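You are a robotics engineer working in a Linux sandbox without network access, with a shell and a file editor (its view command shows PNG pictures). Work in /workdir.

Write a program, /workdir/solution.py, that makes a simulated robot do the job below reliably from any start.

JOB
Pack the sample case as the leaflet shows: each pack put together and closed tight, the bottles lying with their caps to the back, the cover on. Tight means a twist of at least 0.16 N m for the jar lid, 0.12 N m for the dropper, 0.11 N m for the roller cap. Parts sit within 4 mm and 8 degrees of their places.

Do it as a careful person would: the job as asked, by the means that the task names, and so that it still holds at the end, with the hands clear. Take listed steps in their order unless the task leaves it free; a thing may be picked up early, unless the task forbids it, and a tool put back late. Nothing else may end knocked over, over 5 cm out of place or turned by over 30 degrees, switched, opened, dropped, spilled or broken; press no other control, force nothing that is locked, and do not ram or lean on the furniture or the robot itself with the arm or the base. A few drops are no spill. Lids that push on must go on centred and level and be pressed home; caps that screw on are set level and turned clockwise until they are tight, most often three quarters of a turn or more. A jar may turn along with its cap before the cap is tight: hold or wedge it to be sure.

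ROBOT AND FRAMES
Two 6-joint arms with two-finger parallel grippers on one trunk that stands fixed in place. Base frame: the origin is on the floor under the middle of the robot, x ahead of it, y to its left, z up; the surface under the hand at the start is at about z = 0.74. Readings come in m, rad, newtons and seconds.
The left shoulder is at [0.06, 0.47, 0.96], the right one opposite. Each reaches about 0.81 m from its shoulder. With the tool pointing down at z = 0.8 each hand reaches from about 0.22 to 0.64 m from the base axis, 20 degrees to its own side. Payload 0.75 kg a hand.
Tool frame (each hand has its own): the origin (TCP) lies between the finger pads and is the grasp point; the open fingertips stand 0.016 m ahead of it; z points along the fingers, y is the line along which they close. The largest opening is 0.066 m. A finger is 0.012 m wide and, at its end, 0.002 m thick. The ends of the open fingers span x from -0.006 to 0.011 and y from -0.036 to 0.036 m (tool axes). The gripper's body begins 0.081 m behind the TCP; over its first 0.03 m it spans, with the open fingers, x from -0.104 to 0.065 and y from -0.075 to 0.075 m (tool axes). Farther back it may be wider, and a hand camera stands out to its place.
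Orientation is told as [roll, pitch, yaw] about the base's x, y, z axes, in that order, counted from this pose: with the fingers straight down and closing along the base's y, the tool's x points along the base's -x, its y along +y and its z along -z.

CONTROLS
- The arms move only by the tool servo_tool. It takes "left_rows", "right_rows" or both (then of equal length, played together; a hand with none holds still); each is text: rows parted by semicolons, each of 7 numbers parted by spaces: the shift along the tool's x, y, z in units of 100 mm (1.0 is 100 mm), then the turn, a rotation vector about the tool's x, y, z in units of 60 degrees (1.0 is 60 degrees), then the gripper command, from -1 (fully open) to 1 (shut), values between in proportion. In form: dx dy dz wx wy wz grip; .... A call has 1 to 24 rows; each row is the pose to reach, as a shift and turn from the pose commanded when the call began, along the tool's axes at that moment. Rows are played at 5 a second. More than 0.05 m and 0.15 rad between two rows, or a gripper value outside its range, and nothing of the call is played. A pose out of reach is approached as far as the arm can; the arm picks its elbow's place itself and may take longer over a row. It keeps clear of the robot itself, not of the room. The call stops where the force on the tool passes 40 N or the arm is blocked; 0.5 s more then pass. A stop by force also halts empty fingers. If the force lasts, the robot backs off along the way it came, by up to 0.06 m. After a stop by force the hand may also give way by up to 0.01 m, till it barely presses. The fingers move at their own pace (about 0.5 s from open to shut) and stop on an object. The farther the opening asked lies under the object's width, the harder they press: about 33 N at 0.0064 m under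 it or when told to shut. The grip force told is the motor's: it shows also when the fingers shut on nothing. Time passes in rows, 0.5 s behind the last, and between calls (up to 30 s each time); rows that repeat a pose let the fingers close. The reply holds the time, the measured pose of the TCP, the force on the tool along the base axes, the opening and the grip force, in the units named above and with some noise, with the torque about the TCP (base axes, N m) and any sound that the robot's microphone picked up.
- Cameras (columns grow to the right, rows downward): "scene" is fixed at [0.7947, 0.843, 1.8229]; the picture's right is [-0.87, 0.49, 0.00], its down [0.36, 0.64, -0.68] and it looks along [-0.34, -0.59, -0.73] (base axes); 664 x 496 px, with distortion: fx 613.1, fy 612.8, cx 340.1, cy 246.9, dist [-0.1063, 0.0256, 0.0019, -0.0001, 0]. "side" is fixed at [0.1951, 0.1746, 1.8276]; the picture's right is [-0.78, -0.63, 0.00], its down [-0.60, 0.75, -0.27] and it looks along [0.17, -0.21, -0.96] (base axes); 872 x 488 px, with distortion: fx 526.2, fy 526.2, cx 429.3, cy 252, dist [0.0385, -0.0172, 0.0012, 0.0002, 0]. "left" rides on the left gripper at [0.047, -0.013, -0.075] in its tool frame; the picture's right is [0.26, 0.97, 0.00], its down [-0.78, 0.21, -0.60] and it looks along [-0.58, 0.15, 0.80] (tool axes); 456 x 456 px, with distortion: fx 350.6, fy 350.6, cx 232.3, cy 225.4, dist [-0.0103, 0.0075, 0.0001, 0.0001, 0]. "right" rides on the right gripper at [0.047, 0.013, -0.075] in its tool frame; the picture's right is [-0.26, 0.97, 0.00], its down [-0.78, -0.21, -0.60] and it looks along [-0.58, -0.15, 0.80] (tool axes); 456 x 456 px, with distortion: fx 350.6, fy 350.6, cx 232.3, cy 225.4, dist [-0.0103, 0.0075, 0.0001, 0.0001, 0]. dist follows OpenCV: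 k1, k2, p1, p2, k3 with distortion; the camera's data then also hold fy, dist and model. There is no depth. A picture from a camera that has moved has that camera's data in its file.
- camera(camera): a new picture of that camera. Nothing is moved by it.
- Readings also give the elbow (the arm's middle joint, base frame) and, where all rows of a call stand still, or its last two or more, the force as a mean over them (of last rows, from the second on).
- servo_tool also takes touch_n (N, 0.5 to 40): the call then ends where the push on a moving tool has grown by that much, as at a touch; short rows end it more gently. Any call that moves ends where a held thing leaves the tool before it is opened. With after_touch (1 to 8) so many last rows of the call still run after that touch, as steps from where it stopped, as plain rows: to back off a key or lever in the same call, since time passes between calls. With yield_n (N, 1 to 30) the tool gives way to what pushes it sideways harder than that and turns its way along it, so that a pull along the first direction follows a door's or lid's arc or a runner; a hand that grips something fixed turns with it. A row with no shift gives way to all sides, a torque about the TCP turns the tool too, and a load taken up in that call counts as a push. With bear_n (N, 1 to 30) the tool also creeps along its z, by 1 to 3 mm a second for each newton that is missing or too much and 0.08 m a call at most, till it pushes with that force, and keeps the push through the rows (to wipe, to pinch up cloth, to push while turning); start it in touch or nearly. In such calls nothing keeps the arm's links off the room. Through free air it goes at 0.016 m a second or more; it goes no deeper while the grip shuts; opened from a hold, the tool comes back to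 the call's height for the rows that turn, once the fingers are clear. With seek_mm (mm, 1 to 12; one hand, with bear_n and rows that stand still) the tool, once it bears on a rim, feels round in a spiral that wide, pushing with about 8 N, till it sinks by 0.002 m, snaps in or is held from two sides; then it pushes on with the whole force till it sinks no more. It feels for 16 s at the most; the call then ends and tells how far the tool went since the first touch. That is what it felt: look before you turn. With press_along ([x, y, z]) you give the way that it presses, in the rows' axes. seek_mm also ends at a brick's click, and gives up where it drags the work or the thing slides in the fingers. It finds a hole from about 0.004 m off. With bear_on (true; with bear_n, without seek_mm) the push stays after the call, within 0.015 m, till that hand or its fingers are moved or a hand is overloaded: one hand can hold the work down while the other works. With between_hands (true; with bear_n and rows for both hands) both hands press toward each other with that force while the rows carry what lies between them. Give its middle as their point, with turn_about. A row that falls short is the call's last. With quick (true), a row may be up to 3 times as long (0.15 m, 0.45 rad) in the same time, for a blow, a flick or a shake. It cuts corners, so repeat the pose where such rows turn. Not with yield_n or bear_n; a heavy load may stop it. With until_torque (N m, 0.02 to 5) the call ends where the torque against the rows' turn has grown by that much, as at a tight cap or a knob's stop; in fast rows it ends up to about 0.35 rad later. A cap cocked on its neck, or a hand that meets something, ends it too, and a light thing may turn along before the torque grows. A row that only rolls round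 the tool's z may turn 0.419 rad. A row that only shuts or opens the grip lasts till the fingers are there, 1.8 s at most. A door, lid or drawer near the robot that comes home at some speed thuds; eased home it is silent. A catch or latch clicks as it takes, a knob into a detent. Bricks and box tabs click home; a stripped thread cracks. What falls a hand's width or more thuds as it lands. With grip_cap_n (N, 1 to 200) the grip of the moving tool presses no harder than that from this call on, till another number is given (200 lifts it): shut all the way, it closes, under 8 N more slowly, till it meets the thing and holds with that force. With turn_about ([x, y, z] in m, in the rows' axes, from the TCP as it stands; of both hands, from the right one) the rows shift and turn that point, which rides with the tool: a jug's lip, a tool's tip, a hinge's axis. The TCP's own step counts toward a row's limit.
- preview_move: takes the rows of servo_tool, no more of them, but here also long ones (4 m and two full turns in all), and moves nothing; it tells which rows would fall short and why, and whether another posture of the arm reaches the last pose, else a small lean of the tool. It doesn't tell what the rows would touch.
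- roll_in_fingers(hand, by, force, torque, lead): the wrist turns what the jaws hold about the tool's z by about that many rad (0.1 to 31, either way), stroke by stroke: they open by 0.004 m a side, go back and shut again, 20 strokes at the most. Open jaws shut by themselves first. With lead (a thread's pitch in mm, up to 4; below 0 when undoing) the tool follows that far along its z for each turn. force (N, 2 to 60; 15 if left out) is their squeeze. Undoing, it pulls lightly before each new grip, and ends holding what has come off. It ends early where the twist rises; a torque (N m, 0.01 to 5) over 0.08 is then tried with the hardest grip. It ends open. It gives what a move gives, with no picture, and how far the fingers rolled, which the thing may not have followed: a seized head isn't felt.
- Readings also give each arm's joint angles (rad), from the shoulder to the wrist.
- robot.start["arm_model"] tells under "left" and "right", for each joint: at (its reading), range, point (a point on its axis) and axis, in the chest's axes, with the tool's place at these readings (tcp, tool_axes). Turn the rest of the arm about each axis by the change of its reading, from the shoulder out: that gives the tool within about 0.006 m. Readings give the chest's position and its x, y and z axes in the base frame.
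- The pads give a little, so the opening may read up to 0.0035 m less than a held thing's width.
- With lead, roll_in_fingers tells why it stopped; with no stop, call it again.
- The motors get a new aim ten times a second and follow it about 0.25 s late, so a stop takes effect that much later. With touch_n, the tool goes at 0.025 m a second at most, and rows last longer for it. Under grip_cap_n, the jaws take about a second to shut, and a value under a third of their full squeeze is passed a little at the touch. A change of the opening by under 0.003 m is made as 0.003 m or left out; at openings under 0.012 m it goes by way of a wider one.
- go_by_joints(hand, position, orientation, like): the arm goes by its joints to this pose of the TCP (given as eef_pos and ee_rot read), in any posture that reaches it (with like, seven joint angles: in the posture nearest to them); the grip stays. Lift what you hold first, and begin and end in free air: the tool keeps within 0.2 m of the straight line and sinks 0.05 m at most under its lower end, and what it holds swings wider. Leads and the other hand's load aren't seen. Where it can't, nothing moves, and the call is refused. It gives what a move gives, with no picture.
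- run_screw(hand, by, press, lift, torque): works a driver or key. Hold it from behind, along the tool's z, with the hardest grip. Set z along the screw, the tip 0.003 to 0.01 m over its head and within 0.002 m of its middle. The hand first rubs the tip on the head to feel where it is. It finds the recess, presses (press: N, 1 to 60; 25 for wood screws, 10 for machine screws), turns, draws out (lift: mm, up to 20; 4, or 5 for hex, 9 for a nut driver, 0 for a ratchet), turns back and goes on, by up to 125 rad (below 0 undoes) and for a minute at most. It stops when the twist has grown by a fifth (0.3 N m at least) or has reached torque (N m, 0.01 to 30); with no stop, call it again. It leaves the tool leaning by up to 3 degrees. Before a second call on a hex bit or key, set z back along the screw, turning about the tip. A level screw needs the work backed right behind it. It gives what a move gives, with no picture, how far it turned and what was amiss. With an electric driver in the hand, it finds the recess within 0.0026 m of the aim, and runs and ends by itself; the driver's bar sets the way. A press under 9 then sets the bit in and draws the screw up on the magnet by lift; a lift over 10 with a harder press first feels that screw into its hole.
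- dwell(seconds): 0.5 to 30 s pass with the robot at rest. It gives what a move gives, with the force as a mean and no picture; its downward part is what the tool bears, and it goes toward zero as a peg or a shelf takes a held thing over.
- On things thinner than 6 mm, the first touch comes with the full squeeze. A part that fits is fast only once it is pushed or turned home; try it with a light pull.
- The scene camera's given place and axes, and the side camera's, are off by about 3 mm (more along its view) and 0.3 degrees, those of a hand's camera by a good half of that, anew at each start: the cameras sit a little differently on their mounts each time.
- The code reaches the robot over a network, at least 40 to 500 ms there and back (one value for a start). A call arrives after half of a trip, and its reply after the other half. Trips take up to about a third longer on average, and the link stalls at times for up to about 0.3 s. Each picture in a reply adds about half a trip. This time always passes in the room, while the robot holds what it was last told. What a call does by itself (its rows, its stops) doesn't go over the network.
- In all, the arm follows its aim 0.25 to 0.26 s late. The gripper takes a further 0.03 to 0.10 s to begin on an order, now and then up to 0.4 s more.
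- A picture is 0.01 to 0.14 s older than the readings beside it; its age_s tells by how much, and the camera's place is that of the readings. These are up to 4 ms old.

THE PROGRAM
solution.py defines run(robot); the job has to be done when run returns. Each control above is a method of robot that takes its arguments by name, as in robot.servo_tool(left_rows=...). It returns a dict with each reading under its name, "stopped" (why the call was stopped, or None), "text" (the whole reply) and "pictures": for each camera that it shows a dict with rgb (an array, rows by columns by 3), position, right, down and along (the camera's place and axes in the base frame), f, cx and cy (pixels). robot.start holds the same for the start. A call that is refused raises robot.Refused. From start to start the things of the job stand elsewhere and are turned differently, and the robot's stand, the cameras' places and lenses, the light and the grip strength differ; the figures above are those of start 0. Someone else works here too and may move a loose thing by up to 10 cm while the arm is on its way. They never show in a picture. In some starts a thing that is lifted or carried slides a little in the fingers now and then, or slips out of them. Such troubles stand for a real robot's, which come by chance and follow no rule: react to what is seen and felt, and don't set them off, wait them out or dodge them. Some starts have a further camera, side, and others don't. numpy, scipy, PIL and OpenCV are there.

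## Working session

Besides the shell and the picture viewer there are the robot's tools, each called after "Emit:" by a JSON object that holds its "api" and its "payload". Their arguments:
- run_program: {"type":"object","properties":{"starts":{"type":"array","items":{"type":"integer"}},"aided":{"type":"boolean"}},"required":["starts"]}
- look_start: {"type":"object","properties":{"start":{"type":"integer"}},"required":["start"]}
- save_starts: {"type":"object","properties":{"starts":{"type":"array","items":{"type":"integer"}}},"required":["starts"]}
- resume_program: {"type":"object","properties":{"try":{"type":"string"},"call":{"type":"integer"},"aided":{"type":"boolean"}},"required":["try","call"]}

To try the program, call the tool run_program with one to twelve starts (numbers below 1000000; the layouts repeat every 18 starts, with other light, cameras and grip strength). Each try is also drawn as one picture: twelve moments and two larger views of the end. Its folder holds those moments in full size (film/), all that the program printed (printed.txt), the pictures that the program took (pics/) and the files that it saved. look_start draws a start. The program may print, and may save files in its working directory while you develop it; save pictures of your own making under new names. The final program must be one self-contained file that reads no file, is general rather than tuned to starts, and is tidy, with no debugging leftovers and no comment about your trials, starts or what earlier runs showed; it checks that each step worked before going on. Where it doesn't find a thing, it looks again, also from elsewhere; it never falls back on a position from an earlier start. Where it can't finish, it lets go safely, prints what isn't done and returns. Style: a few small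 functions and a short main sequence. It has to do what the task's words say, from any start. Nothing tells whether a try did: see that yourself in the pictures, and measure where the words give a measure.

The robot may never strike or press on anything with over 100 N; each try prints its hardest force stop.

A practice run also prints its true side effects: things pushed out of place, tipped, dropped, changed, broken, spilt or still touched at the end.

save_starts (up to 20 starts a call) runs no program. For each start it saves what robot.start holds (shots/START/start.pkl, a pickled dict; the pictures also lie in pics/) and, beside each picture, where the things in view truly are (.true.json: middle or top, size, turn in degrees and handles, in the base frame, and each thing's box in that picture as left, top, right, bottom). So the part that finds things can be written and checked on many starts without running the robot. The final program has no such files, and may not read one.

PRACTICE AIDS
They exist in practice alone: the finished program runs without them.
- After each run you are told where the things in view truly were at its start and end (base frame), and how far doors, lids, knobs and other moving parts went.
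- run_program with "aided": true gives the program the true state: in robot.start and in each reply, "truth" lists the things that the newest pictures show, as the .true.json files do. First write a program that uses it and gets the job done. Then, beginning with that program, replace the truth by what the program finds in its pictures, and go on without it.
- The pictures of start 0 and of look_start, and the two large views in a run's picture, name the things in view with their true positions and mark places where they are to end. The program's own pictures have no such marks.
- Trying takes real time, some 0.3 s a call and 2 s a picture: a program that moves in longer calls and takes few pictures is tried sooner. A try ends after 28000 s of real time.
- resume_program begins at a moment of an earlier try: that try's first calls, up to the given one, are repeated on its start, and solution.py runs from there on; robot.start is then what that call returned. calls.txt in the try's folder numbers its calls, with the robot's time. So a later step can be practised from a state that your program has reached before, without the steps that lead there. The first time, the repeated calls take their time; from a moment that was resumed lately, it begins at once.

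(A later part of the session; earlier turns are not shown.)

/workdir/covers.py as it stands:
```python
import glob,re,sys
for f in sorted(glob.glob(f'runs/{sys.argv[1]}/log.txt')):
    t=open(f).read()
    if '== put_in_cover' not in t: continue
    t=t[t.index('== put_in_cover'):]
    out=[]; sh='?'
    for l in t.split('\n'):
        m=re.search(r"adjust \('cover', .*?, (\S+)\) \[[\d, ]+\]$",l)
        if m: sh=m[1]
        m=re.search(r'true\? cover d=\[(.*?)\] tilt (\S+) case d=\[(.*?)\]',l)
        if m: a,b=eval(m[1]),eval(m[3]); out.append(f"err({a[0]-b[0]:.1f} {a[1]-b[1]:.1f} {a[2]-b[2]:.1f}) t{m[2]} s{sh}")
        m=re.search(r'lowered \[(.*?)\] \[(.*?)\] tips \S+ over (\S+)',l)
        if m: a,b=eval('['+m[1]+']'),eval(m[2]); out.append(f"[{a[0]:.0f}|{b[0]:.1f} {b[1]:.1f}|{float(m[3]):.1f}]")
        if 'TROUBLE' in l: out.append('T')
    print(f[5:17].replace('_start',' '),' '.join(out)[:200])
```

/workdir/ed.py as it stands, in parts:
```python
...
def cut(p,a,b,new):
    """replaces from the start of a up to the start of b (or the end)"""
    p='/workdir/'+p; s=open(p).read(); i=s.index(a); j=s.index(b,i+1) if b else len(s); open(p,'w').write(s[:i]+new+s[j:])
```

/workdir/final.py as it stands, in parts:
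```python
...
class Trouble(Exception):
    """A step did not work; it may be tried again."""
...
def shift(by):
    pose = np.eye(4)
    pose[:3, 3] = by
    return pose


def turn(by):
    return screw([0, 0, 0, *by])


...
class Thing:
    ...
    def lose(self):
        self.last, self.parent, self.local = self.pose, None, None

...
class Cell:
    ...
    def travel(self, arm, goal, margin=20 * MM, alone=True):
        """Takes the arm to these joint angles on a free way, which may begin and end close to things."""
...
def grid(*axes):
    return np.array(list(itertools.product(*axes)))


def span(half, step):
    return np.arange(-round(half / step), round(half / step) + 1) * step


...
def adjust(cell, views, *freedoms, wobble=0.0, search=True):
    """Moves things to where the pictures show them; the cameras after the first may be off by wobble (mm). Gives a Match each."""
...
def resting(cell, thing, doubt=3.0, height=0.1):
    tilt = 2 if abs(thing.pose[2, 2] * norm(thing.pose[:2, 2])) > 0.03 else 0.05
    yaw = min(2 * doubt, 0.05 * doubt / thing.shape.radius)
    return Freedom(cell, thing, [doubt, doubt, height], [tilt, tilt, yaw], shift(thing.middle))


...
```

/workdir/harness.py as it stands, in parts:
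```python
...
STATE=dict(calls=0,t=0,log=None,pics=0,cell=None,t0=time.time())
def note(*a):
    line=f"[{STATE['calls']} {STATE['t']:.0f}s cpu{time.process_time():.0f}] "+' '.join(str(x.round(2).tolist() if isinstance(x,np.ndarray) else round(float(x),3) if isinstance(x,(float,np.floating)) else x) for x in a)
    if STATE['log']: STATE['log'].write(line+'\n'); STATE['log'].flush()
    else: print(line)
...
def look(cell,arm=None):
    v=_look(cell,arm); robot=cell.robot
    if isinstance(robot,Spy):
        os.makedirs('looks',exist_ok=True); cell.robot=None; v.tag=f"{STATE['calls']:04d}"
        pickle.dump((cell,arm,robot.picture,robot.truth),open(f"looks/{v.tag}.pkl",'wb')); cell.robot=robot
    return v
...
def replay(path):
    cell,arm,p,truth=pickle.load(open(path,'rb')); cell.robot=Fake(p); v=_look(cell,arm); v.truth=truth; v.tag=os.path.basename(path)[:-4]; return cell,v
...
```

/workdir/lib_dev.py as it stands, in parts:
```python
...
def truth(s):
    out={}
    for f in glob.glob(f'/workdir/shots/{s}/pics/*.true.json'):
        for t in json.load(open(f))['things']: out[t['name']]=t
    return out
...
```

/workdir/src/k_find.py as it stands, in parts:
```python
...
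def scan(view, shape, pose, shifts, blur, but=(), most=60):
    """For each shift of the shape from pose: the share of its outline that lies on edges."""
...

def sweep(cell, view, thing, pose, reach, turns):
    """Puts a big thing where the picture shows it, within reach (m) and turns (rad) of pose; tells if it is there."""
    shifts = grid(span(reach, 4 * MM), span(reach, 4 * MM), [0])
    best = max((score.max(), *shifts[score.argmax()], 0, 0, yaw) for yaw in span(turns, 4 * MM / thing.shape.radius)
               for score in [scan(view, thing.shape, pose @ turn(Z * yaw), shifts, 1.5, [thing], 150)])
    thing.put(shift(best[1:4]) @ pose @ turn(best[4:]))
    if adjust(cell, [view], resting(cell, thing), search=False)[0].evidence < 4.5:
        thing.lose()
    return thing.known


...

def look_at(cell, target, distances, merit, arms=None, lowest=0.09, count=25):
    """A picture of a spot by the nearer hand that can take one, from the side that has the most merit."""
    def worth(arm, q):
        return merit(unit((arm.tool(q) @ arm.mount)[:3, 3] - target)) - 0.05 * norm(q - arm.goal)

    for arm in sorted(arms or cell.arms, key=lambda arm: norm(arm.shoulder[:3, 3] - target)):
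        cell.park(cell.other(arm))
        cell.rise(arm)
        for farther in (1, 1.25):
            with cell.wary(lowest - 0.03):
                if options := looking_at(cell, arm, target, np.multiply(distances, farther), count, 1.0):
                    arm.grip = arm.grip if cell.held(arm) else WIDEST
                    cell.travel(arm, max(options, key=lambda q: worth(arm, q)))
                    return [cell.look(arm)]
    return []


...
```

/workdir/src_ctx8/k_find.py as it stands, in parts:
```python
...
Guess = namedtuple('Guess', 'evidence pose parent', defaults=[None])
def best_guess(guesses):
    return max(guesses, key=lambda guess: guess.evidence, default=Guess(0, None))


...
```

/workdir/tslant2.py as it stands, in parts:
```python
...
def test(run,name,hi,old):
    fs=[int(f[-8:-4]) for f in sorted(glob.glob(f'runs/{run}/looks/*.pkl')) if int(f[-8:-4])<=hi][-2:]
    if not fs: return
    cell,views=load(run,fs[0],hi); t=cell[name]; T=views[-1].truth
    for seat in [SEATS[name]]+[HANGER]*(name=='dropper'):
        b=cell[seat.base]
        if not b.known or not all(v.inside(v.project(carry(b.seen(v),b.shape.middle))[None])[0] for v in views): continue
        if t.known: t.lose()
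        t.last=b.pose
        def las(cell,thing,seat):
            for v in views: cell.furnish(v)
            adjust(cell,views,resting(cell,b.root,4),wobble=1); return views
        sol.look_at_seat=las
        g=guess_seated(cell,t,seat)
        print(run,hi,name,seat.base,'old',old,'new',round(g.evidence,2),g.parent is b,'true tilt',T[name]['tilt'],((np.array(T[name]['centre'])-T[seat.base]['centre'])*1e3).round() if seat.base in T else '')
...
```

```bash
cd /workdir; cat src/d_arm.py; cat ed.py; cat loader.py; cat exp.py
```

```text
# ---------------------------------------------------------------- an arm

WIDEST = 0.0661
STIFFNESS = np.array([250, 265, 400, 60, 100, 12.0])
LEARNING = np.array([0.1, 0.25, 0.15, 0, 0, 0])
ERROR_SPREAD = np.r_[[0.03] * 6, [0.01, 0.01, 0.005, 0.006, 0.006, 0.02], 0.0012, 0.0012, 0.0025, [0.004] * 3]


class Arm:
    """One arm: its readings, their calibration, and motion that makes up for sag and friction.

    Joint angles (q) are as the motors read them. `errors` holds what lies between them and the truth:
    six joint offsets, a step of the shoulder and a step of the camera on its mount.
    """

    def __init__(self, cell, name, side):
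        self.cell, self.name, self.side = cell, name, side
        self.shoulder = shift([0.06, 0.47 * side, 0.96])
        self.signs = np.array([-side, 1, 1, -side, 1, -side])
        self.errors, self.trails = np.zeros(18), np.zeros((2, 6))
        self.grip = WIDEST
        self.home = self.posture(shift([0.28, 0.42 * side, 1.05]) @ DOWN)
        self.read(cell.robot.start)
        self.forget()

    def read(self, reply):
        q = np.delete(reply[self.name + '_joint angles'], 2) * self.signs - [0, 0, np.pi / 2, 0, 0, 0]
        told = shift(reply[self.name + '_eef_pos'])
        told[:3, :3] = Rotation.from_euler('xyz', reply[self.name + '_ee_rot']).as_matrix() @ DOWN[:3, :3]
        weights = np.repeat([8.0, 1.5], 3)
        rates, rest = jacobian(q) * weights[:, None], small_step(self.shoulder @ links(q)[2], told) * weights
        self.q = q + np.linalg.solve(rates.T @ rates + np.eye(6), rates.T @ rest)
        self.opening = reply[self.name + '_opening']
        self.holding = self.opening > 4 * MM and reply[self.name + '_grip_force'] > 1
        self.force, self.torque = np.array(reply[self.name + '_force']), np.array(reply[self.name + '_wrist_torque'])

    def tool(self, q, errors=None):
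        errors = self.errors if errors is None else errors
        return self.shoulder @ screw(errors[6:12]) @ links(q + errors[:6])[2]

    @property
    def pose(self):
        return self.tool(self.q)

    @property
    def aim(self):
        return self.tool(self.goal)

    @property
    def mount(self):
        return CAMERA[self.side] @ screw(self.errors[12:])

    def posture(self, pose, margin=0.06):
        q = posture(inv(self.shoulder @ screw(self.errors[6:12])) @ pose)
        return q - self.errors[:6] if q is not None and is_sound(q - self.errors[:6], margin) else None

    def line(self, q, poses):
        """The joint angles along these poses, going on from q; None where the arm cannot follow them."""
        path = [q]
        for pose in poses:
            path.append(self.posture(pose, 0.01))
            if path[-1] is None or abs(path[-1] - path[-2]).max() > 0.45:
                return None
        return path[1:]

    def balls(self, q, opening=None, load=None):
        """Balls (x, y, z, radius) that fill forearm and hand; load adds points (tool frame) of what it holds."""
        _, fore, tool = (self.shoulder @ screw(self.errors[6:12]) @ link for link in links(q + self.errors[:6]))
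        one = FINGER_BALLS + [0, (self.opening if opening is None else opening) / 2, 0, 0]
        hand = np.vstack([one, one * [1, -1, 1, 1], PALM_BALLS] + ([] if load is None else [np.c_[load, 0 * load[:, 0]]]))
        return np.vstack([np.c_[carry(pose, balls[:, :3]), balls[:, 3]] for pose, balls in
                          ((fore, FOREARM_BALLS), (tool, hand))])

    def pieces(self, opening=None, fingers=FINGERS):
        """The fingers as (shape, pose in the tool's frame)."""
        half = (self.opening if opening is None else opening) / 2
        return [(shape, shift(Y * half * side)) for shape, side in zip(fingers, (1, -1))]

    def command(self, q):
        """The pose to order so that the joints come to rest at q and press with the force `push`."""
        sag, slack = sag_and_slack(q)
        self.leaning = np.clip(self.leaning + (q + self.trim - self.target) / 0.0015, -1, 1)
        self.goal, self.target = q, q + self.trim
        bend = self.push @ self.aim[:3, :3] @ jacobian(q)[:3] / STIFFNESS if self.push.any() else 0
        trail = self.trails.mean(0) + (slack + (self.trails[1] - self.trails[0]) / 2) * self.leaning
        return self.shoulder @ links(self.target - sag + trail + bend)[2]

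    def swing(self, q):
        """Goes straight in joint space, and learns how far the joints trail when they turn one way or the other."""
        self.trim = np.zeros(6)
        fine = [links(part)[2] for part in np.linspace(self.goal, q, 21)]
        longest = max(max(norm(step[:3]) / 0.035, norm(step[3:]) / 0.11) for step in map(small_step, fine, fine[1:]))
        count = int(max(20 * longest, abs(q - self.goal).max() / 0.15)) + 1
        self.play([q + (self.goal - q) * left / count for left in [*range(count - 1, 0, -1), 0.4, 0.1, 0]])
        self.trails += LEARNING * np.clip(q - self.q, -0.01, 0.01) * [self.leaning == -1, self.leaning == 1]

    def anchor(self):
        """Orders the present pose outright, so that the rows that follow count from a known one."""
        order = self.command(self.goal)
        like = np.insert((self.goal + [0, 0, np.pi / 2, 0, 0, 0]) * self.signs, 2, 0)
        turned = Rotation.from_matrix(order[:3, :3] @ DOWN[:3, :3]).as_euler('xyz')
        self.cell.call('go_by_joints', hand=self.name, position=order[:3, 3].tolist(), orientation=turned.tolist(),
                       like=like.tolist())
        self.order = order

    def play(self, path):
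        """Plays a row for each set of joint angles, and more where one would be too long."""
        poses = [self.order]
        for q in path:
            poses += steps(poses[-1], self.command(q), 0.047, 0.142)
        for first in range(1, len(poses), 24):
            orders = poses[first:first + 24]
            rows = [[*unscrew(inv(self.order) @ order) * np.repeat([10, 3 / np.pi], 3), 1 - 2 * self.grip / WIDEST]
                    for order in orders]
            text = ';'.join(' '.join(f'{number:.5f}' for number in row) for row in rows)
            self.order = orders[-1]
            stopped = self.cell.call('servo_tool', **{self.name + '_rows': text})['stopped']
            if stopped:
                self.forget()
            self.cell.check_holds()
            if stopped:
                raise Trouble(f'the {self.name} arm was stopped: {stopped}')

    def forget(self):
        """Takes the measured pose for the commanded one, as the robot does after a stop."""
        self.goal = self.target = self.q
        self.leaning, self.trim, self.push = np.zeros(6), np.zeros(6), np.zeros(3)
        self.order = self.shoulder @ links(self.q)[2]

    def follow(self, poses):
        path = self.line(self.goal, poses)
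        if path is None:
            raise Trouble(f'the {self.name} arm cannot reach there')
        self.play(path)

    def move(self, pose, speed=0.1):
        """Goes in a straight line."""
        self.follow(steps(self.aim, pose, speed / 5))

    @property
    def lag(self):
        return self.aim[:3, 3] - self.pose[:3, 3]

    def correct(self, free=np.zeros(3)):
        """Trims the big joints so that the next move makes up the lag, except along the direction `free`."""
        rates = self.aim[:3, :3] @ jacobian(self.goal)[:3, :3]
        lag = self.lag - free * (self.lag @ free)
        self.trim[:3] += 0.6 * np.linalg.solve(rates.T @ rates + 0.002 * np.eye(3), rates.T @ lag)

    def settle(self, within=MM, free=np.zeros(3)):
        for _ in range(3):
            if norm(self.lag - free * (self.lag @ free)) > within:
                self.correct(free)
                self.play([self.goal])

    def press(self, force):
        self.push = np.array(force, float)
        self.play([self.goal] * 2)

        self.grip = float(np.clip(opening, 0, WIDEST))
        self.play([self.goal] * 2)


def steps(start, end, length=0.02, turned=0.12):
    """Poses along the straight way from start (left out) to end."""
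    step = unscrew(inv(start) @ end)
    count = int(max(norm(step[:3]) / length, norm(step[3:]) / turned)) + 1
    return [start @ screw(step * (k + 1) / count) for k in range(count)]
def sub(p,a,b):
    p='/workdir/'+p; s=open(p).read(); assert s.count(a)==1,(p,a,s.count(a)); open(p,'w').write(s.replace(a,b))
def cut(p,a,b,new):
    """replaces from the start of a up to the start of b (or the end)"""
    p='/workdir/'+p; s=open(p).read(); i=s.index(a); j=s.index(b,i+1) if b else len(s); open(p,'w').write(s[:i]+new+s[j:])
import sys; sys.path.insert(0,'/workdir')
import harness
def run(robot):
    g=dict(harness.sol.__dict__,H=harness); [exec(compile(open(f'/workdir/{f}.py').read(),f'/workdir/{f}.py','exec'),g) for f in ('expbase','exp')]
    try: g['go'](harness.begin(robot))
    except Exception:
        import traceback; harness.crash()
def go(robot):
    run(robot); note('END left:',[(a.__name__,n) for a,n in steps_left(H.STATE['cell'])])
```

```bash
cd /workdir; cp -r src src_ctx15; python3 - <<'EOF'
from ed import *
cut('src/k_find.py','def sweep(','def look_at(','''def sweep(cell, view, thing, starts, reach, turns):
    """Puts a big thing where the picture shows it, within reach (m) and turns (rad) of a start; tells if it is there."""
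    shifts, guesses = grid(span(reach, 4 * MM), span(reach, 4 * MM), [0]), []
    for pose in starts:
        best = max((score.max(), *shifts[score.argmax()], 0, 0, yaw) for yaw in span(turns, 4 * MM / thing.shape.radius)
                   for score in [scan(view, thing.shape, pose @ turn(Z * yaw), shifts, 1.5, [thing], 150)])
        thing.put(shift(best[1:4]) @ pose @ turn(best[4:]))
        guesses.append(Guess(adjust(cell, [view], resting(cell, thing), search=False)[0].evidence, thing.pose))
    note('swept', thing.name, np.array([guess.evidence for guess in guesses]))
    thing.put(best_guess(guesses).pose)
    if best_guess(guesses).evidence < 4.5:
        thing.lose()
    return thing.known


def find_case(cell):
    """Finds the board, the case and the leaflet with the scene camera, swinging the arms out of its way if need be."""
    def on_board(xs, ys):
        return [board.pose @ shift(spot) for spot in grid(xs, ys, [0])]

    board, case, leaflet = cell['board'], cell['case'], cell['leaflet']
    for waist in (0, 1.4, 0.7):
        for arm in cell.arms[::-1]:
            cell.travel(arm, arm.home - np.eye(6)[0] * waist * arm.side, alone=False)
        view = cell.look()
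        if ((board.known or sweep(cell, view, board, [shift([0.45, 0, BOARD_TOP])], 0.16, 8 * DEG))
                and sweep(cell, view, case, on_board([0], [0]), 0.16, 25 * DEG)
                and (leaflet.known or sweep(cell, view, leaflet, on_board([0.18, 0.23], span(0.14, 0.07)), 0.044, 15 * DEG))):
            return
    raise Trouble('found no case')


''')
EOF
cat > tleaf.py <<'EOF'
import harness as H,glob,sys,numpy as np,time,pickle
s=H.sol
H.STATE['quiet']=1
out=[]
def nt(*a):
    if a[0]=='swept': out.append((a[1],a[2].round(1)))
s.note=nt
runs=sorted(glob.glob('runs/0[4-6]*/looks'))[int(sys.argv[1])::2]
for r in runs:
    f=sorted(glob.glob(r+'/*.pkl'))
    if not f: continue
    cell,v=H.replay(f[0])
    if v.arm is not None: continue
    for t in cell.things.values(): t.local=t.parent=None
    out.clear(); t0=time.time()
    b,c,l=cell['board'],cell['case'],cell['leaflet']
    ok=s.sweep(cell,v,b,[s.shift([0.45,0,s.BOARD_TOP])],0.16,8*s.DEG) and s.sweep(cell,v,c,[b.pose],0.16,25*s.DEG)
    ok=ok and s.sweep(cell,v,l,[b.pose@s.shift(p) for p in s.grid([0.18,0.23],s.span(0.14,0.07),[0])],0.044,15*s.DEG)
    rel=(s.inv(b.pose)@l.pose) if ok else np.eye(4)
    tr=v.truth.get('leaflet') or next((t for n,t in v.truth.items() if 'leaf' in n),None)
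    print(r[5:-6],ok,[o[1].max() for o in out],np.sort(out[-1][1])[::-1][:6],(rel[:2,3]*1000).round(),round(np.degrees(np.arctan2(rel[1,0],rel[0,0])),1),(np.round((l.middle-tr['centre'])*1000) if ok and tr else ''),round(time.time()-t0),flush=True)
EOF
(timeout 560 python3 tleaf.py 0 > tl0.txt 2>&1 &) ; timeout 560 python3 tleaf.py 1 > tl1.txt 2>&1; sleep 5; wc -l tl0.txt tl1.txt; cat tl0.txt tl1.txt | sort | cut -c1-150 | tail -60
```

```text
  35 tl0.txt
  34 tl1.txt
  69 total
051_start31 True [np.float64(7.4), np.float64(7.3), np.float64(7.7)] [7.7 7.6 5.8 5.3 2.6 2.5] [202. -58.] -2.8  4
051_start32 True [np.float64(11.1), np.float64(7.8), np.float64(9.1)] [9.1 9.1 8.8 8.7 2.2 2.1] [207.  32.] -0.2  4
051_start33 True [np.float64(10.9), np.float64(9.9), np.float64(10.0)] [10.   9.5  9.5  8.6  3.6  3.5] [218. -20.] -7.5  4
051_start34 True [np.float64(10.7), np.float64(9.5), np.float64(8.8)] [8.8 8.7 8.7 8.7 4.5 3.6] [201. -40.] 5.4  4
051_start35 True [np.float64(12.6), np.float64(9.1), np.float64(7.4)] [7.4 7.4 7.  6.7 1.9 1.8] [213.  90.] -3.5  4
055_start127 True [np.float64(11.7), np.float64(12.6), np.float64(7.4)] [7.4 7.3 3.2 3.1 3.1 3. ] [225. -68.] 8.9  4
055_start129 True [np.float64(7.1), np.float64(11.3), np.float64(8.4)] [8.4 8.2 5.8 5.3 2.5 2.5] [208. -57.] -2.6  4
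055_start131 True [np.float64(13.0), np.float64(12.8), np.float64(8.3)] [8.3 7.8 6.5 6.5 3.7 3.1] [ 187. -123.] 1.5  4
055_start132 True [np.float64(9.8), np.float64(12.4), np.float64(10.0)] [10.  10.   9.9  9.9  4.6  3.1] [225.  27.] 3.4  4
055_start133 True [np.float64(11.3), np.float64(10.5), np.float64(9.5)] [9.5 9.5 9.5 8.9 2.5 2.4] [205. 110.] -5.5  4
055_start135 True [np.float64(9.7), np.float64(11.8), np.float64(9.2)] [9.2 9.1 2.6 2.2 2.2 1.9] [226.  -5.] 8.4  3
055_start136 True [np.float64(10.7), np.float64(11.3), np.float64(9.7)] [9.7 9.5 9.5 9.3 3.6 3.6] [185.  34.] -1.2  4
055_start137 True [np.float64(11.4), np.float64(11.2), np.float64(9.7)] [9.7 9.7 9.  8.8 2.8 2.4] [185. 120.] -0.7  4
055_start138 True [np.float64(9.6), np.float64(6.9), np.float64(9.1)] [9.1 9.  2.7 2.5 2.5 2.4] [207.   1.] 4.4  3
055_start139 True [np.float64(9.5), np.float64(10.1), np.float64(9.6)] [9.6 9.6 6.  4.8 3.3 2.8] [213. -57.] -3.9  4
055_start141 True [np.float64(13.2), np.float64(10.8), np.float64(9.7)] [9.7 9.  8.2 7.9 3.8 3.4] [219. -17.] -7.7  4
056_start200 True [np.float64(9.3), np.float64(10.6), np.float64(8.9)] [8.9 8.9 8.8 8.8 3.1 3. ] [211. -46.] -0.1  4
056_start201 True [np.float64(8.8), np.float64(10.8), np.float64(8.0)] [8.  7.6 4.5 4.2 4.  3.8] [205. -55.] -4.0  4
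056_start202 True [np.float64(12.6), np.float64(12.9), np.float64(10.0)] [10.   9.7  9.6  9.5  3.9  3.6] [208.  96.] 2.7  4
056_start203 True [np.float64(11.2), np.float64(13.0), np.float64(9.5)] [9.5 8.9 8.8 8.6 2.9 2.4] [ 188. -120.] 1.8  4
056_start204 False [np.float64(4.3)] [4.3] [0. 0.] 0.0  1
056_start205 True [np.float64(10.2), np.float64(13.2), np.float64(10.9)] [10.9 10.9 10.8 10.8  2.5  2.3] [202. 114.] -5.2  4
056_start206 False [np.float64(6.2), np.float64(3.2)] [3.2] [0. 0.] 0.0  1
056_start207 True [np.float64(11.2), np.float64(12.8), np.float64(9.0)] [9.  9.  5.1 4.1 3.  2.9] [226.  -5.] 7.2  4
056_start208 True [np.float64(12.7), np.float64(10.4), np.float64(7.9)] [7.9 7.8 7.2 6.  3.7 3.4] [182.  32.] -0.9  4
056_start209 True [np.float64(10.4), np.float64(8.1), np.float64(9.0)] [9.  8.9 7.6 7.5 1.5 1.3] [183. 120.] -0.7  4
056_start210 True [np.float64(10.6), np.float64(8.9), np.float64(6.0)] [6.  5.4 3.1 3.  2.7 2.7] [202.   5.] 4.4  3
058_start211 True [np.float64(9.6), np.float64(11.2), np.float64(7.8)] [7.8 7.5 6.6 6.6 4.4 3.8] [210. -55.] -3.5  4
058_start212 True [np.float64(11.3), np.float64(10.0), np.float64(9.1)] [9.1 9.  8.7 8.6 3.6 3.4] [210.  31.] -0.1  4
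058_start213 True [np.float64(8.3), np.float64(10.6), np.float64(8.5)] [8.5 8.5 6.5 6.4 2.7 2.6] [217. -17.] -7.7  4
058_start214 True [np.float64(9.6), np.float64(11.5), np.float64(9.0)] [9.  8.9 7.9 6.9 4.7 4.5] [201. -42.] 5.0  4
058_start215 True [np.float64(11.2), np.float64(7.4), np.float64(7.3)] [7.3 7.  6.7 5.7 2.1 1.9] [212.  91.] -3.4  3
058_start216 True [np.float64(11.7), np.float64(13.2), np.float64(8.4)] [8.4 8.3 3.6 3.5 3.1 2.8] [187.   5.] 1.1  4
058_start217 True [np.float64(11.7), np.float64(11.7), np.float64(9.2)] [9.2 9.1 3.4 3.4 3.3 2.5] [225. -70.] 9.3  4
058_start218 True [np.float64(8.6), np.float64(8.8), np.float64(9.4)] [9.4 8.5 7.4 7.2 2.9 2.6] [212. -50.] -0.1  4
058_start219 True [np.float64(11.5), np.float64(11.4), np.float64(9.7)] [9.7 9.2 4.8 4.6 3.1 2.7] [208. -59.] -3.5  4
058_start220 False [np.float64(9.0), np.float64(3.5)] [3.5] [0. 0.] 0.0  2
058_start221 True [np.float64(10.0), np.float64(11.2), np.float64(9.0)] [9.  8.9 6.7 6.  3.  2.4] [ 188. -121.] 1.9  4
059_start222 True [np.float64(8.0), np.float64(12.7), np.float64(7.8)] [7.8 7.8 5.6 5.2 4.5 3.6] [229.  25.] 3.2  4
059_start223 True [np.float64(8.6), np.float64(11.7), np.float64(9.2)] [9.2 8.2 7.9 7.9 2.4 2.3] [203. 119.] -5.2  3
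059_start224 True [np.float64(11.6), np.float64(13.6), np.float64(8.9)] [8.9 8.6 8.5 8.4 2.3 2.2] [207. -25.] -3.6  4
059_start225 True [np.float64(12.1), np.float64(10.6), np.float64(9.4)] [9.4 9.4 2.7 2.6 2.5 2.4] [223.  -5.] 7.8  3
059_start226 True [np.float64(12.3), np.float64(10.9), np.float64(7.9)] [7.9 7.8 7.7 7.7 3.1 3.1] [187.  34.] -0.8  4
059_start230 True [np.float64(13.0), np.float64(10.2), np.float64(9.0)] [9.  8.8 8.  6.9 3.6 3.6] [209.  29.] -1.0  4
059_start231 True [np.float64(10.3), np.float64(6.7), np.float64(8.4)] [8.4 8.4 8.4 8.3 2.3 1.9] [219. -20.] -7.7  4
059_start233 True [np.float64(12.7), np.float64(8.2), np.float64(6.9)] [6.9 6.9 6.6 6.6 2.  1.9] [210.  94.] -3.4  3
059_start236 True [np.float64(8.9), np.float64(9.7), np.float64(8.8)] [8.8 8.5 8.4 8.3 2.9 2.8] [216. -46.] 0.1  4
059_start237 True [np.float64(11.0), np.float64(8.0), np.float64(8.6)] [8.6 8.6 3.8 3.  2.8 2.7] [202. -59.] -3.7  4
059_start238 True [np.float64(10.0), np.float64(8.3), np.float64(10.0)] [10.   9.9  9.8  9.7  2.2  2.1] [211.  96.] 2.7  3
060_start250 True [np.float64(11.4), np.float64(8.1), np.float64(9.3)] [9.3 9.3 9.  8.6 2.  2. ] [194. -41.] 5.2  3
060_start251 True [np.float64(10.2), np.float64(12.5), np.float64(8.1)] [8.1 7.4 5.3 5.2 3.3 3.2] [217.  86.] -4.1 [-3. -7.  1.] 4
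060_start252 True [np.float64(9.8), np.float64(11.1), np.float64(9.7)] [9.7 9.7 4.1 3.8 3.8 3.5] [183.   6.] 1.3  4
060_start253 True [np.float64(9.2), np.float64(13.9), np.float64(8.9)] [8.9 8.8 3.7 3.6 3.5 3.5] [223. -73.] 9.0  4
060_start254 True [np.float64(9.9), np.float64(9.0), np.float64(9.1)] [9.1 8.9 8.9 8.5 2.4 2. ] [215. -45.] 0.4  4
060_start255 True [np.float64(13.6), np.float64(13.0), np.float64(9.6)] [9.6 9.5 3.9 3.9 2.5 2.4] [207. -58.] -3.7  4
060_start256 True [np.float64(11.2), np.float64(6.9), np.float64(6.5)] [6.5 6.4 6.3 6.2 2.5 2. ] [204.  99.] 3.2  3
060_start257 True [np.float64(10.3), np.float64(12.2), np.float64(8.0)] [8.  7.  4.3 4.1 3.  2.8] [ 181. -120.] 2.3  4
060_start258 True [np.float64(9.4), np.float64(9.8), np.float64(7.8)] [7.8 7.5 7.  6.6 2.9 2.3] [227.  25.] 3.4  4
060_start259 True [np.float64(10.5), np.float64(8.7), np.float64(9.8)] [9.8 9.5 9.4 9.2 3.3 2.8] [200. 110.] -5.6  4
060_start260 True [np.float64(9.9), np.float64(13.8), np.float64(10.5)] [10.5 10.5 10.4 10.2  2.2  1.8] [209. -25.] -3.4  4
```

```bash
cd /workdir; cat > tleaf2.py <<'EOF'
import harness as H,glob,sys,numpy as np,time,pickle
s=H.sol
H.STATE['quiet']=1
out=[]
def nt(*a):
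    if a[0]=='swept': out.append((a[1],np.sort(a[2].round(1))[::-1][:4].tolist()))
s.note=nt
for r in sys.argv[1:]:
  for f in sorted(glob.glob('runs/'+r+'/looks/*.pkl'))[:3]:
    cell,v=H.replay(f)
    if v.arm is not None: continue
    for t in cell.things.values(): t.local=t.parent=None
    out.clear(); t0=time.time()
    b,c,l=cell['board'],cell['case'],cell['leaflet']
    ok=s.sweep(cell,v,b,[s.shift([0.45,0,s.BOARD_TOP])],0.16,8*s.DEG) and s.sweep(cell,v,c,[b.pose],0.16,25*s.DEG)
    p1=[t.pose[:2,3].round(3).tolist() for t in(b,c) if t.known]
    for t in cell.things.values(): t.local=t.parent=None
    ok=s.sweep(cell,v,b,[s.shift([0.45,0,s.BOARD_TOP]+p) for p in s.grid([-.08,0,.08],[-.1,0,.1],[0])],0.06,8*s.DEG) and s.sweep(cell,v,c,[b.pose@s.shift(p) for p in s.grid([-.05,.05],[-.1,0,.1],[0])],0.06,25*s.DEG)
    print(f[5:],out,p1,[t.pose[:2,3].round(3).tolist() for t in(b,c) if t.known],round(time.time()-t0),flush=True)
EOF
python3 tleaf2.py 056_start204 056_start206 058_start220 059_start231 055_start138 060_start256; grep -h False tl0.txt tl1.txt | cut -c1-100
```

```text
056_start204/looks/0006.pkl [('board', [4.3]), ('board', [4.3, 4.3, 1.9, 1.9])] [] [] 3
056_start204/looks/0010.pkl [('board', [11.8]), ('case', [9.7]), ('board', [11.8, 11.8, 3.2, 2.9]), ('case', [9.4, 3.5, 3.0, -0.2])] [[0.499, 0.021], [0.544, 0.02]] [[0.499, 0.021], [0.544, 0.02]] 5
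056_start206/looks/0006.pkl [('board', [6.2]), ('case', [3.2]), ('board', [6.2, 5.5, 4.4, 3.6]), ('case', [3.7, 0.8, 0.5, -0.0])] [[0.444, -0.019]] [[0.444, -0.019]] 4
056_start206/looks/0010.pkl [('board', [9.5]), ('case', [10.8]), ('board', [9.5, 6.8, 3.6, 2.7]), ('case', [10.8, 4.4, 3.0, -0.2])] [[0.445, -0.019], [0.491, -0.021]] [[0.445, -0.019], [0.491, -0.021]] 6
058_start220/looks/0006.pkl [('board', [9.0]), ('case', [3.5]), ('board', [9.0, 9.0, 3.2, 2.3]), ('case', [3.2, 0.6, 0.5, 0.3])] [[0.501, 0.022]] [[0.501, 0.022]] 5
058_start220/looks/0011.pkl [('board', [10.3]), ('case', [10.0]), ('board', [10.3, 10.3, 3.7, 3.4]), ('case', [9.7, 3.9, 2.6, -0.4])] [[0.501, 0.022], [0.546, 0.025]] [[0.501, 0.022], [0.546, 0.025]] 6
059_start231/looks/0006.pkl [('board', [10.3]), ('case', [6.7]), ('board', [10.6, 10.3, 2.8, 2.6]), ('case', [7.5, 2.5, 2.0, 0.3])] [[0.454, -0.037], [0.501, -0.038]] [[0.454, -0.04], [0.501, -0.038]] 6
055_start138/looks/0006.pkl [('board', [9.6]), ('case', [6.9]), ('board', [9.6, 9.6, 5.7, 5.0]), ('case', [7.0, 2.9, 2.4, 0.2])] [[0.508, 0.02], [0.553, 0.022]] [[0.508, 0.02], [0.553, 0.023]] 6
060_start256/looks/0006.pkl [('board', [11.2]), ('case', [6.9]), ('board', [11.2, 11.2, 4.6, 3.9]), ('case', [6.7, 2.1, 1.3, -0.4])] [[0.495, 0.018], [0.542, 0.018]] [[0.495, 0.018], [0.541, 0.018]] 6
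040_start40 False [np.float64(12.2), np.float64(-0.9)] [-0.9] [0. 0.] 0.0  2
056_start204 False [np.float64(4.3)] [4.3] [0. 0.] 0.0  1
056_start206 False [np.float64(6.2), np.float64(3.2)] [3.2] [0. 0.] 0.0  1
058_start220 False [np.float64(9.0), np.float64(3.5)] [3.5] [0. 0.] 0.0  2
```

```bash
cd /workdir; python3 covers.py '060*' 2>&1 | cut -c1-260 | head -60; grep -n "put_in_cover" runs/060_start252/log.txt | head
```

```text
060 250 err(0.5 -1.2 -0.4) t1/1 s0.42 [6|-0.3 -0.0|0.9]
060 251 err(1.2 0.2 -1.5) t1/1 s0.48 [4|-0.5 -0.6|0.2]
060 252 err(1.0 -0.7 -1.0) t1/1 s0.48 [5|-3.3 -0.3|19.4] [1|0.7 3.5|17.4] [1|-1.4 1.4|17.3] [2|-1.4 2.6|17.3] [1|-1.8 -0.3|17.5] [2|-1.0 1.8|17.5] [1|-0.1 1.6|17.7] [2|-1.9 1.9|17.1] [1|0.1 1.0|17.9] [-0|-1.1
060 253 err(0.3 -0.2 -0.1) t1/0 s0.56 [4|-1.0 -0.2|1.0]
060 254 err(0.3 1.2 -2.4) t1/1 s0.49 [4|0.3 0.7|-0.6]
060 255 err(2.2 1.0 -2.5) t3/3 s0.43 [4|-0.5 0.3|-0.5]
060 256 err(0.3 0.8 -2.1) t1/0 s0.41 [5|0.2 0.5|-1.5]
060 258 err(1.1 0.0 -1.4) t1/1 s0.45 [5|-0.9 -0.3|0.0]
060 259 err(1.8 -0.5 -1.1) t1/0 s0.39 [1|0.5 1.2|0.5]
060 260 err(0.8 -0.7 -0.8) t1/1 s0.46 [6|0.2 0.9|0.2]
1127:[1270 2226s cpu264] == put_in_cover
1156:[1397 2388s cpu270] == put_in_cover
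1215:[1454 2478s cpu280] == put_in_cover
```

```bash
cd /workdir; sed -n 1127,1290p runs/060_start252/log.txt | cut -c1-230
```

```text
[1270 2226s cpu264] == put_in_cover
[1274 2238s cpu264]   adjust ('hanger', [-0.5, 0.7, 0.0, -0.0, 0.0, 0.1], 0.49) [167]
[1279 2250s cpu265]   adjust ('case', [0.9, -0.0, -0.0, 0.0, -0.0, -0.0], 0.67) [458, 0, 0, 0, 82, 31, 44, 21, 0, 29, 75, 27, 147]
[1282 2254s cpu265]   adjust ('cover', [-0.6, -0.1, -0.0, -0.0, 0.0, -0.0], 0.64) [292]
[1282 2254s cpu266] grasp cover left 1.63 [-0.04, 0.46, 0.25, -0.98, 0.71, -1.42]
[1285 2260s cpu266]   adjust ('cover', [0.6, -0.9, -0.0, -0.0, 0.0, 0.4], 0.4) [118]
[1285 2260s cpu266]     true? cover d=[-4.8, -0.3, -0.0] tilt 0/0
[1289 2265s cpu266]   closed on cover 23.2 [-0.54, 0.5, 0.47]
[1292 2268s cpu267]   held cover [] [] [0.0, 0.0, 0.0, 0.0, 0.0, -0.0]
[1296 2273s cpu267]   held cover [] [] [0.0, 0.0, 0.0, 0.0, 0.0, -0.0]
[1305 2294s cpu267]   adjust ('case', [1.3, 0.4, -0.0, -0.0, 0.0, -0.1], 0.48) [457, 0, 0, 0, 63, 46, 26, 15, 0, 26, 73, 19, 87, 472, 1, 0, 0, 72, 34, 33, 25, 0, 26, 77, 30, 76]
[1305 2294s cpu268]   adjust ('case', [0.2, 0.0, -0.2, -0.2, 0.2, 0.0], 0.49) [458, 0, 0, 0, 70, 47, 26, 22, 0, 24, 75, 16, 88]
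[1305 2294s cpu268]   adjust ('case', [-1.0, 0.0, 0.1, -0.1, 0.0, -0.1], 0.49) [447, 8, 0, 0, 81, 39, 32, 23, 0, 18, 76, 21, 71]
[1305 2294s cpu269]   adjust ('cover', [0.9, -0.5, -0.3, -0.1, 0.2, -0.2], 0.49) [237, 299]
[1305 2294s cpu269]   adjust ('cover', [0.1, -0.0, -0.0, -0.0, 0.1, 0.0], 0.48) [236, 304]
[1305 2294s cpu270]   adjust ('cover', [0.0, 0.0, -0.0, -0.0, 0.0, 0.0], 0.48) [236, 303]
[1305 2294s cpu270]     true? cover d=[-5.3, 0.8, -1.0] tilt 1/1 case d=[-6.3, 1.5, -0.0] tilt 0/0
[1318 2311s cpu270]     lowered [4.8, 5.1, 5.1, 4.9, 4.6, 5.5, 3.9, 1.5, -1.1, -3.8, -7.4] [-3.26, -0.32, -7.42] tips 82.198 over 19.417
[1326 2318s cpu270]     lowered [0.7, -0.7, -3.6, -6.2] [0.7, 3.49, -6.22] tips 80.146 over 17.425
[1334 2326s cpu270]     lowered [0.7, -1.0, -3.7, -7.1] [-1.4, 1.44, -7.09] tips 80.078 over 17.303
[1340 2332s cpu270]     lowered [1.6, -1.2, -3.8, -7.1] [-1.37, 2.58, -7.11] tips 80.093 over 17.265
[1347 2339s cpu270]     lowered [1.4, -1.5, -4.1, -7.3] [-1.75, -0.27, -7.34] tips 80.265 over 17.473
[1355 2347s cpu270]     lowered [1.9, -0.1, -4.0, -7.3] [-0.99, 1.76, -7.31] tips 80.384 over 17.542
[1363 2355s cpu270]     lowered [1.3, -1.0, -4.3, -7.4] [-0.07, 1.64, -7.44] tips 80.447 over 17.708
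[1371 2362s cpu270]     lowered [1.7, -1.4, -4.1, -6.8] [-1.87, 1.89, -6.76] tips 79.913 over 17.113
[1378 2369s cpu270]     lowered [1.1, -1.5, -4.5] [0.12, 1.0, -4.51] tips 80.697 over 17.918
[1386 2377s cpu270]     lowered [-0.5, -1.1, -3.9, -7.2] [-1.1, 1.29, -7.22] tips 80.479 over 17.678
[1394 2384s cpu270]     lowered [1.3, -1.4, -4.0, -7.4] [-2.44, 0.92, -7.36] tips 80.481 over 17.697
[1394 2384s cpu270] TROUBLE the cover did not go into its seat
[1397 2388s cpu270] == put_in_cover
[1400 2391s cpu270]   held cover [] [] [0.0, 0.0, 0.0, 0.0, 0.0, -0.0]
[1407 2407s cpu271]   adjust ('case', [7.9, -1.8, -0.2, 0.0, -0.0, 1.5], 0.37) [394, 17, 9, 7, 58, 34, 21, 14, 4, 18, 59, 23, 62, 426, 4, 2, 0, 58, 51, 30, 15, 0, 22, 59, 19, 91]
[1407 2407s cpu271]   adjust ('case', [0.4, -0.1, -0.1, -0.1, -0.2, 0.0], 0.46) [407, 1, 0, 0, 62, 27, 22, 20, 0, 19, 54, 18, 60]
[1407 2407s cpu271]   adjust ('case', [0.8, -0.2, -0.2, 0.1, -0.0, 0.2], 0.39) [469, 1, 0, 0, 63, 43, 26, 21, 0, 18, 56, 13, 91]
[1407 2407s cpu272]   adjust ('cover', [2.8, 5.9, -2.3, 0.1, -0.3, -4.8], 0.2) [215, 221]
[1407 2407s cpu272]   adjust ('cover', [0.5, 2.0, 0.9, -0.0, 0.2, 0.1], 0.21) [205, 225]
[1407 2407s cpu273]   adjust ('cover', [-0.4, 1.1, 0.5, -0.0, 0.1, -0.3], 0.22) [210, 223]
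[1407 2407s cpu273]     true? cover d=[-7.1, -13.2, -3.3] tilt 1/2 case d=[-7.4, 1.8, -0.1] tilt 0/0
[1420 2423s cpu273]     lowered [5.4, 4.5, 3.8, 4.3, 4.7, 4.4, 4.5, 3.8, 0.6, -1.8, -4.0, -6.7] [-0.81, 2.49, -6.69] tips 78.195 over 14.693
[1425 2428s cpu273]     lowered [0.7, -1.5, -3.8, -5.8] [-1.48, 1.99, -5.8] tips 76.365 over 12.873
[1430 2434s cpu273]     lowered [1.9, -0.7, -2.7, -4.5] [-1.48, 0.16, -4.53] tips 71.909 over 8.501
[1439 2446s cpu273]   adjust ('case', [-0.0, -0.6, -0.0, -0.0, 0.0, -0.1], 0.38) [525, 1, 0, 0, 92, 62, 49, 24, 0, 28, 78, 19, 120, 355, 2, 0, 0, 101, 32, 33, 25, 0, 19, 60, 18, 101]
[1439 2446s cpu274]   adjust ('case', [-0.0, -0.0, -0.2, 0.1, -0.1, -0.1], 0.4) [521, 0, 0, 0, 90, 61, 48, 22, 0, 25, 80, 19, 120]
[1439 2446s cpu274]   adjust ('case', [1.7, -0.6, 0.3, -0.1, 0.1, 0.5], 0.38) [348, 3, 0, 0, 99, 38, 31, 23, 0, 19, 57, 18, 105]
[1439 2446s cpu274]   adjust ('cover', [1.0, 2.2, -0.1, 0.0, -0.0, 0.0], 0.12) [226, 224]
[1439 2446s cpu274]   adjust ('cover', [2.9, 2.7, 0.0, 0.1, -0.0, -0.8], 0.12) [216, 253]
[1439 2446s cpu274]   adjust ('cover', [3.0, 2.1, 0.0, -0.1, 0.0, 1.2], 0.16) [231, 243]
[1439 2446s cpu274]   adjust ('cover', [1.5, 2.7, -0.0, -0.1, -0.2, 0.5], 0.17) [326, 269]
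[1439 2446s cpu274]   adjust ('cover', [-0.3, 1.7, -0.0, 0.0, 0.0, -1.2], 0.15) [335, 250]
[1439 2446s cpu274]   adjust ('cover', [1.0, 4.5, -0.0, -0.2, -0.1, 0.4], 0.19) [291, 261]
[1439 2446s cpu274]   adjust ('cover', [0.8, -5.1, 0.1, 0.2, 0.0, -1.0], 0.16) [262, 254]
[1439 2446s cpu274]   adjust ('cover', [0.8, 1.2, -0.2, -0.0, -0.0, -0.1], 0.14) [278, 235]
[1439 2446s cpu274]   adjust ('cover', [1.2, 1.7, 0.0, -0.1, -0.1, 0.2], 0.21) [251, 226]
[1439 2446s cpu274] seated? cover 0.524 2.099
[1446 2460s cpu275]   adjust ('case', [0.7, -0.1, -0.0, 0.0, 0.0, 0.1], 0.38) [444, 0, 0, 0, 87, 58, 48, 21, 0, 26, 67, 23, 111, 442, 2, 0, 0, 89, 62, 22, 22, 0, 25, 62, 12, 119]
[1446 2460s cpu275]   adjust ('case', [-0.6, 0.1, -0.1, 0.0, -0.1, -0.1], 0.39) [516, 0, 0, 0, 88, 67, 48, 28, 0, 25, 80, 20, 121]
[1446 2460s cpu275]   adjust ('case', [-0.8, 0.4, 0.2, -0.0, 0.0, 0.1], 0.36) [355, 11, 0, 0, 103, 46, 30, 32, 0, 17, 60, 15, 109]
[1446 2460s cpu276]   adjust ('case', [-0.3, 0.0, -0.1, 0.2, -0.1, 0.0], 0.39) [436, 0, 0, 0, 91, 72, 45, 19, 0, 23, 72, 17, 105]
[1446 2460s cpu276]   adjust ('case', [0.1, -0.6, -0.3, 0.1, 0.1, 0.2], 0.39) [445, 1, 0, 0, 88, 63, 21, 23, 0, 22, 60, 10, 119]
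[1446 2460s cpu276]   adjust ('cover', [1.8, 2.6, -0.0, 0.0, 0.0, -0.1], 0.16) [230, 231, 202, 235]
[1446 2460s cpu276]   adjust ('cover', [2.4, 3.9, -0.1, 0.0, -0.0, -1.1], 0.1) [215, 266, 201, 240]
[1446 2460s cpu276]   adjust ('cover', [3.7, 3.1, 0.0, -0.1, 0.1, 1.4], 0.15) [233, 240, 206, 238]
[1446 2460s cpu276]   adjust ('cover', [1.2, 2.8, -0.0, -0.1, -0.1, 0.3], 0.14) [327, 268, 230, 296]
[1446 2460s cpu276]   adjust ('cover', [0.2, 2.7, -0.1, 0.1, 0.1, -1.2], 0.13) [336, 252, 255, 285]
[1446 2460s cpu277]   adjust ('cover', [1.1, 1.8, -0.0, -0.1, -0.1, 0.3], 0.17) [281, 265, 205, 293]
[1446 2460s cpu277]   adjust ('cover', [1.5, -4.3, 0.1, -0.0, -0.0, 0.1], 0.11) [255, 247, 237, 271]
[1446 2460s cpu277]   adjust ('cover', [1.0, -1.5, 0.0, -0.1, 0.0, 0.2], 0.15) [266, 240, 194, 302]
[1446 2460s cpu277]   adjust ('cover', [1.3, 3.1, 0.3, -0.1, -0.1, 0.2], 0.14) [253, 225, 194, 277]
[1446 2460s cpu277] seated? cover 2.13 2.202
[1452 2473s cpu278]   adjust ('case', [-0.5, -0.1, -0.0, 0.0, -0.0, -0.0], 0.39) [402, 0, 0, 0, 110, 73, 55, 20, 0, 27, 69, 17, 57, 507, 13, 0, 0, 85, 51, 35, 26, 0, 26, 85, 12, 116]
[1452 2473s cpu278]   adjust ('case', [0.5, 0.1, -0.1, 0.0, -0.1, 0.0], 0.39) [505, 0, 0, 0, 92, 58, 49, 21, 0, 27, 77, 24, 119]
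[1452 2473s cpu278]   adjust ('case', [0.3, 0.2, 0.1, -0.0, 0.1, -0.2], 0.38) [352, 1, 0, 0, 100, 37, 30, 24, 0, 19, 58, 15, 104]
[1452 2473s cpu278]   adjust ('case', [0.7, 0.0, -0.1, 0.1, -0.0, 0.0], 0.37) [444, 0, 0, 0, 85, 58, 48, 21, 0, 25, 67, 22, 112]
[1452 2473s cpu279]   adjust ('case', [0.6, 0.1, -0.1, 0.0, 0.1, 0.1], 0.38) [415, 1, 0, 0, 87, 67, 25, 22, 0, 25, 63, 11, 121]
[1452 2473s cpu279]   adjust ('case', [0.2, -0.0, -0.2, 0.1, -0.0, -0.0], 0.37) [413, 0, 0, 0, 103, 67, 51, 21, 0, 27, 67, 21, 58]
[1452 2473s cpu279]   adjust ('case', [-0.4, -0.1, -0.2, 0.0, 0.0, 0.0], 0.38) [509, 2, 0, 0, 90, 50, 37, 25, 0, 29, 83, 18, 117]
[1452 2473s cpu279]   adjust ('cover', [2.1, 2.6, -0.1, -0.0, -0.1, 0.1], 0.15) [226, 231, 205, 239, 199, 243]
[1452 2473s cpu279]   adjust ('cover', [1.2, 4.1, 0.1, -0.1, 0.1, -0.1], 0.11) [221, 257, 205, 239, 190, 222]
[1452 2473s cpu280]   adjust ('cover', [3.2, 3.2, 0.0, -0.0, 0.1, 1.2], 0.13) [234, 249, 208, 236, 198, 223]
[1452 2473s cpu280]   adjust ('cover', [1.5, 3.0, -0.0, -0.0, -0.1, 0.7], 0.14) [329, 267, 229, 290, 226, 292]
[1452 2473s cpu280]   adjust ('cover', [1.0, 2.9, 0.1, 0.0, -0.1, 0.2], 0.14) [336, 268, 259, 284, 258, 309]
[1452 2473s cpu280]   adjust ('cover', [1.0, 5.6, -0.1, 0.1, -0.1, 0.7], 0.19) [287, 263, 208, 294, 195, 292]
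[1452 2473s cpu280]   adjust ('cover', [1.3, -3.0, -0.0, 0.1, -0.0, 0.3], 0.14) [257, 254, 238, 277, 199, 275]
[1452 2473s cpu280]   adjust ('cover', [1.0, 3.2, 0.1, -0.1, 0.3, 0.3], 0.14) [278, 231, 197, 296, 193, 289]
[1452 2473s cpu280]   adjust ('cover', [3.0, 3.1, 0.3, 0.1, -0.1, -0.9], 0.12) [266, 228, 196, 272, 194, 267]
[1452 2473s cpu280] seated? cover 2.478 3.883
[1452 2473s cpu280]     true? cover d=[-6.3, -4.9, 1.0] tilt 5/5
[1452 2473s cpu280] TROUBLE the cover does not seem to be in its seat
[1454 2478s cpu280] == put_in_cover
[1459 2493s cpu281]   adjust ('hanger', [-0.1, 0.4, 0.0, 0.0, 0.0, -0.2], 0.48) [152]
[1463 2503s cpu281]   adjust ('case', [-0.0, 0.4, 0.0, -0.0, -0.0, -0.3], 0.39) [525, 0, 0, 0, 95, 68, 54, 31, 0, 26, 89, 22, 114]
[1463 2503s cpu291]   adjust ('cover', [3.6, -3.1, 0.0, -2.5, -1.1, -2.0], 0.45) [189]
[1463 2503s cpu291] grasp cover left 1.64 [-0.84, 0.73, -0.33, 0.5, 0.62, 2.47]
[1468 2527s cpu297]   adjust ('cover', [0.8, 7.7, -0.0, -3.9, -2.3, -1.1], 0.38) [95]
[1468 2527s cpu297]     true? cover d=[-5.4, 2.8, 1.0] tilt 3/5
[1472 2538s cpu297]   closed on cover 23.8 [-0.77, 0.13, -0.21]
[1475 2541s cpu297]   held cover [] [] [0.0, 0.0, 0.0, -0.0, -0.0, -0.0]
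[1478 2543s cpu297]   held cover [] [] [0.0, 0.0, 0.0, -0.0, -0.0, -0.0]
[1485 2559s cpu298]   adjust ('case', [0.8, 0.3, -0.2, -0.0, 0.0, -0.3], 0.38) [489, 0, 0, 0, 63, 44, 25, 22, 0, 21, 62, 15, 87, 449, 0, 0, 0, 72, 32, 28, 22, 0, 20, 71, 28, 53]
[1485 2559s cpu298]   adjust ('case', [0.3, 0.1, -0.2, 0.0, 0.0, 0.1], 0.43) [489, 1, 0, 0, 66, 44, 25, 22, 0, 21, 62, 15, 86]
[1485 2559s cpu298]   adjust ('case', [-0.6, 0.1, -0.1, 0.0, -0.0, -0.1], 0.33) [449, 0, 0, 0, 72, 37, 28, 30, 0, 20, 72, 18, 54]
[1485 2559s cpu299]   adjust ('cover', [-0.3, -0.2, -0.8, 0.5, -0.0, 1.1], 0.39) [199, 208]
[1485 2559s cpu299]   adjust ('cover', [0.8, 0.3, 0.5, 0.2, 3.0, -0.6], 0.34) [206, 205]
[1485 2559s cpu300]   adjust ('cover', [-0.2, 0.1, 0.1, 0.2, 0.0, -0.2], 0.4) [206, 210]
[1485 2559s cpu300]     true? cover d=[-6.5, 0.9, 0.2] tilt 2/2 case d=[-6.5, 1.2, -0.2] tilt 0/0
[1501 2578s cpu300]     lowered [4.7, 2.8, 4.6, 2.9, 2.9, 3.0, 2.9, 2.7, 3.2, 3.8, 3.2, 2.7, 0.9] [-2.06, 0.63, -2.71] tips 65.481 over 2.71
[1510 2591s cpu300]   adjust ('case', [-0.3, -0.1, -0.0, 0.0, 0.0, 0.2], 0.36) [433, 0, 0, 0, 91, 73, 43, 24, 0, 27, 61, 17, 82, 403, 0, 0, 0, 119, 39, 41, 24, 0, 24, 63, 23, 100]
[1510 2591s cpu301]   adjust ('case', [0.3, 0.1, -0.2, -0.1, 0.1, -0.3], 0.35) [434, 0, 0, 0, 85, 67, 42, 22, 0, 28, 62, 16, 79]
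[1510 2591s cpu301]   adjust ('case', [0.6, -0.3, 0.0, 0.1, -0.0, 0.4], 0.37) [403, 0, 0, 0, 117, 36, 40, 26, 0, 25, 63, 22, 103]
[1510 2591s cpu301]   adjust ('cover', [0.4, 0.4, -0.0, 0.0, -0.0, -0.1], 0.41) [202, 216]
[1510 2591s cpu301]   adjust ('cover', [0.3, 1.8, -0.1, 0.0, 0.0, 0.9], 0.16) [203, 229]
[1510 2591s cpu301]   adjust ('cover', [1.8, 1.2, 0.0, 0.1, 0.0, 0.4], 0.19) [201, 262]
[1510 2591s cpu301]   adjust ('cover', [-0.6, 2.7, -0.0, 0.0, 0.0, -0.1], 0.23) [261, 235]
[1510 2591s cpu301]   adjust ('cover', [0.9, -1.0, -0.1, -0.1, 0.0, -0.6], 0.25) [255, 217]
[1510 2591s cpu301]   adjust ('cover', [-2.0, 1.7, -0.0, -0.0, -0.0, 0.8], 0.22) [261, 231]
[1510 2591s cpu301]   adjust ('cover', [-0.4, 2.8, -0.1, -0.1, 0.0, 1.3], 0.17) [233, 240]
[1510 2591s cpu301]   adjust ('cover', [-1.5, 0.1, -0.0, 0.0, 0.1, -0.9], 0.22) [257, 211]
[1510 2591s cpu301]   adjust ('cover', [0.1, -3.5, -0.0, 0.1, -0.0, -1.2], 0.23) [239, 206]
[1510 2591s cpu301] seated? cover 6.395 2.808
[1510 2591s cpu301]     true? cover d=[-7.8, 2.1, 0.1] tilt 0/0
[1512 2600s cpu301] END left: []
```

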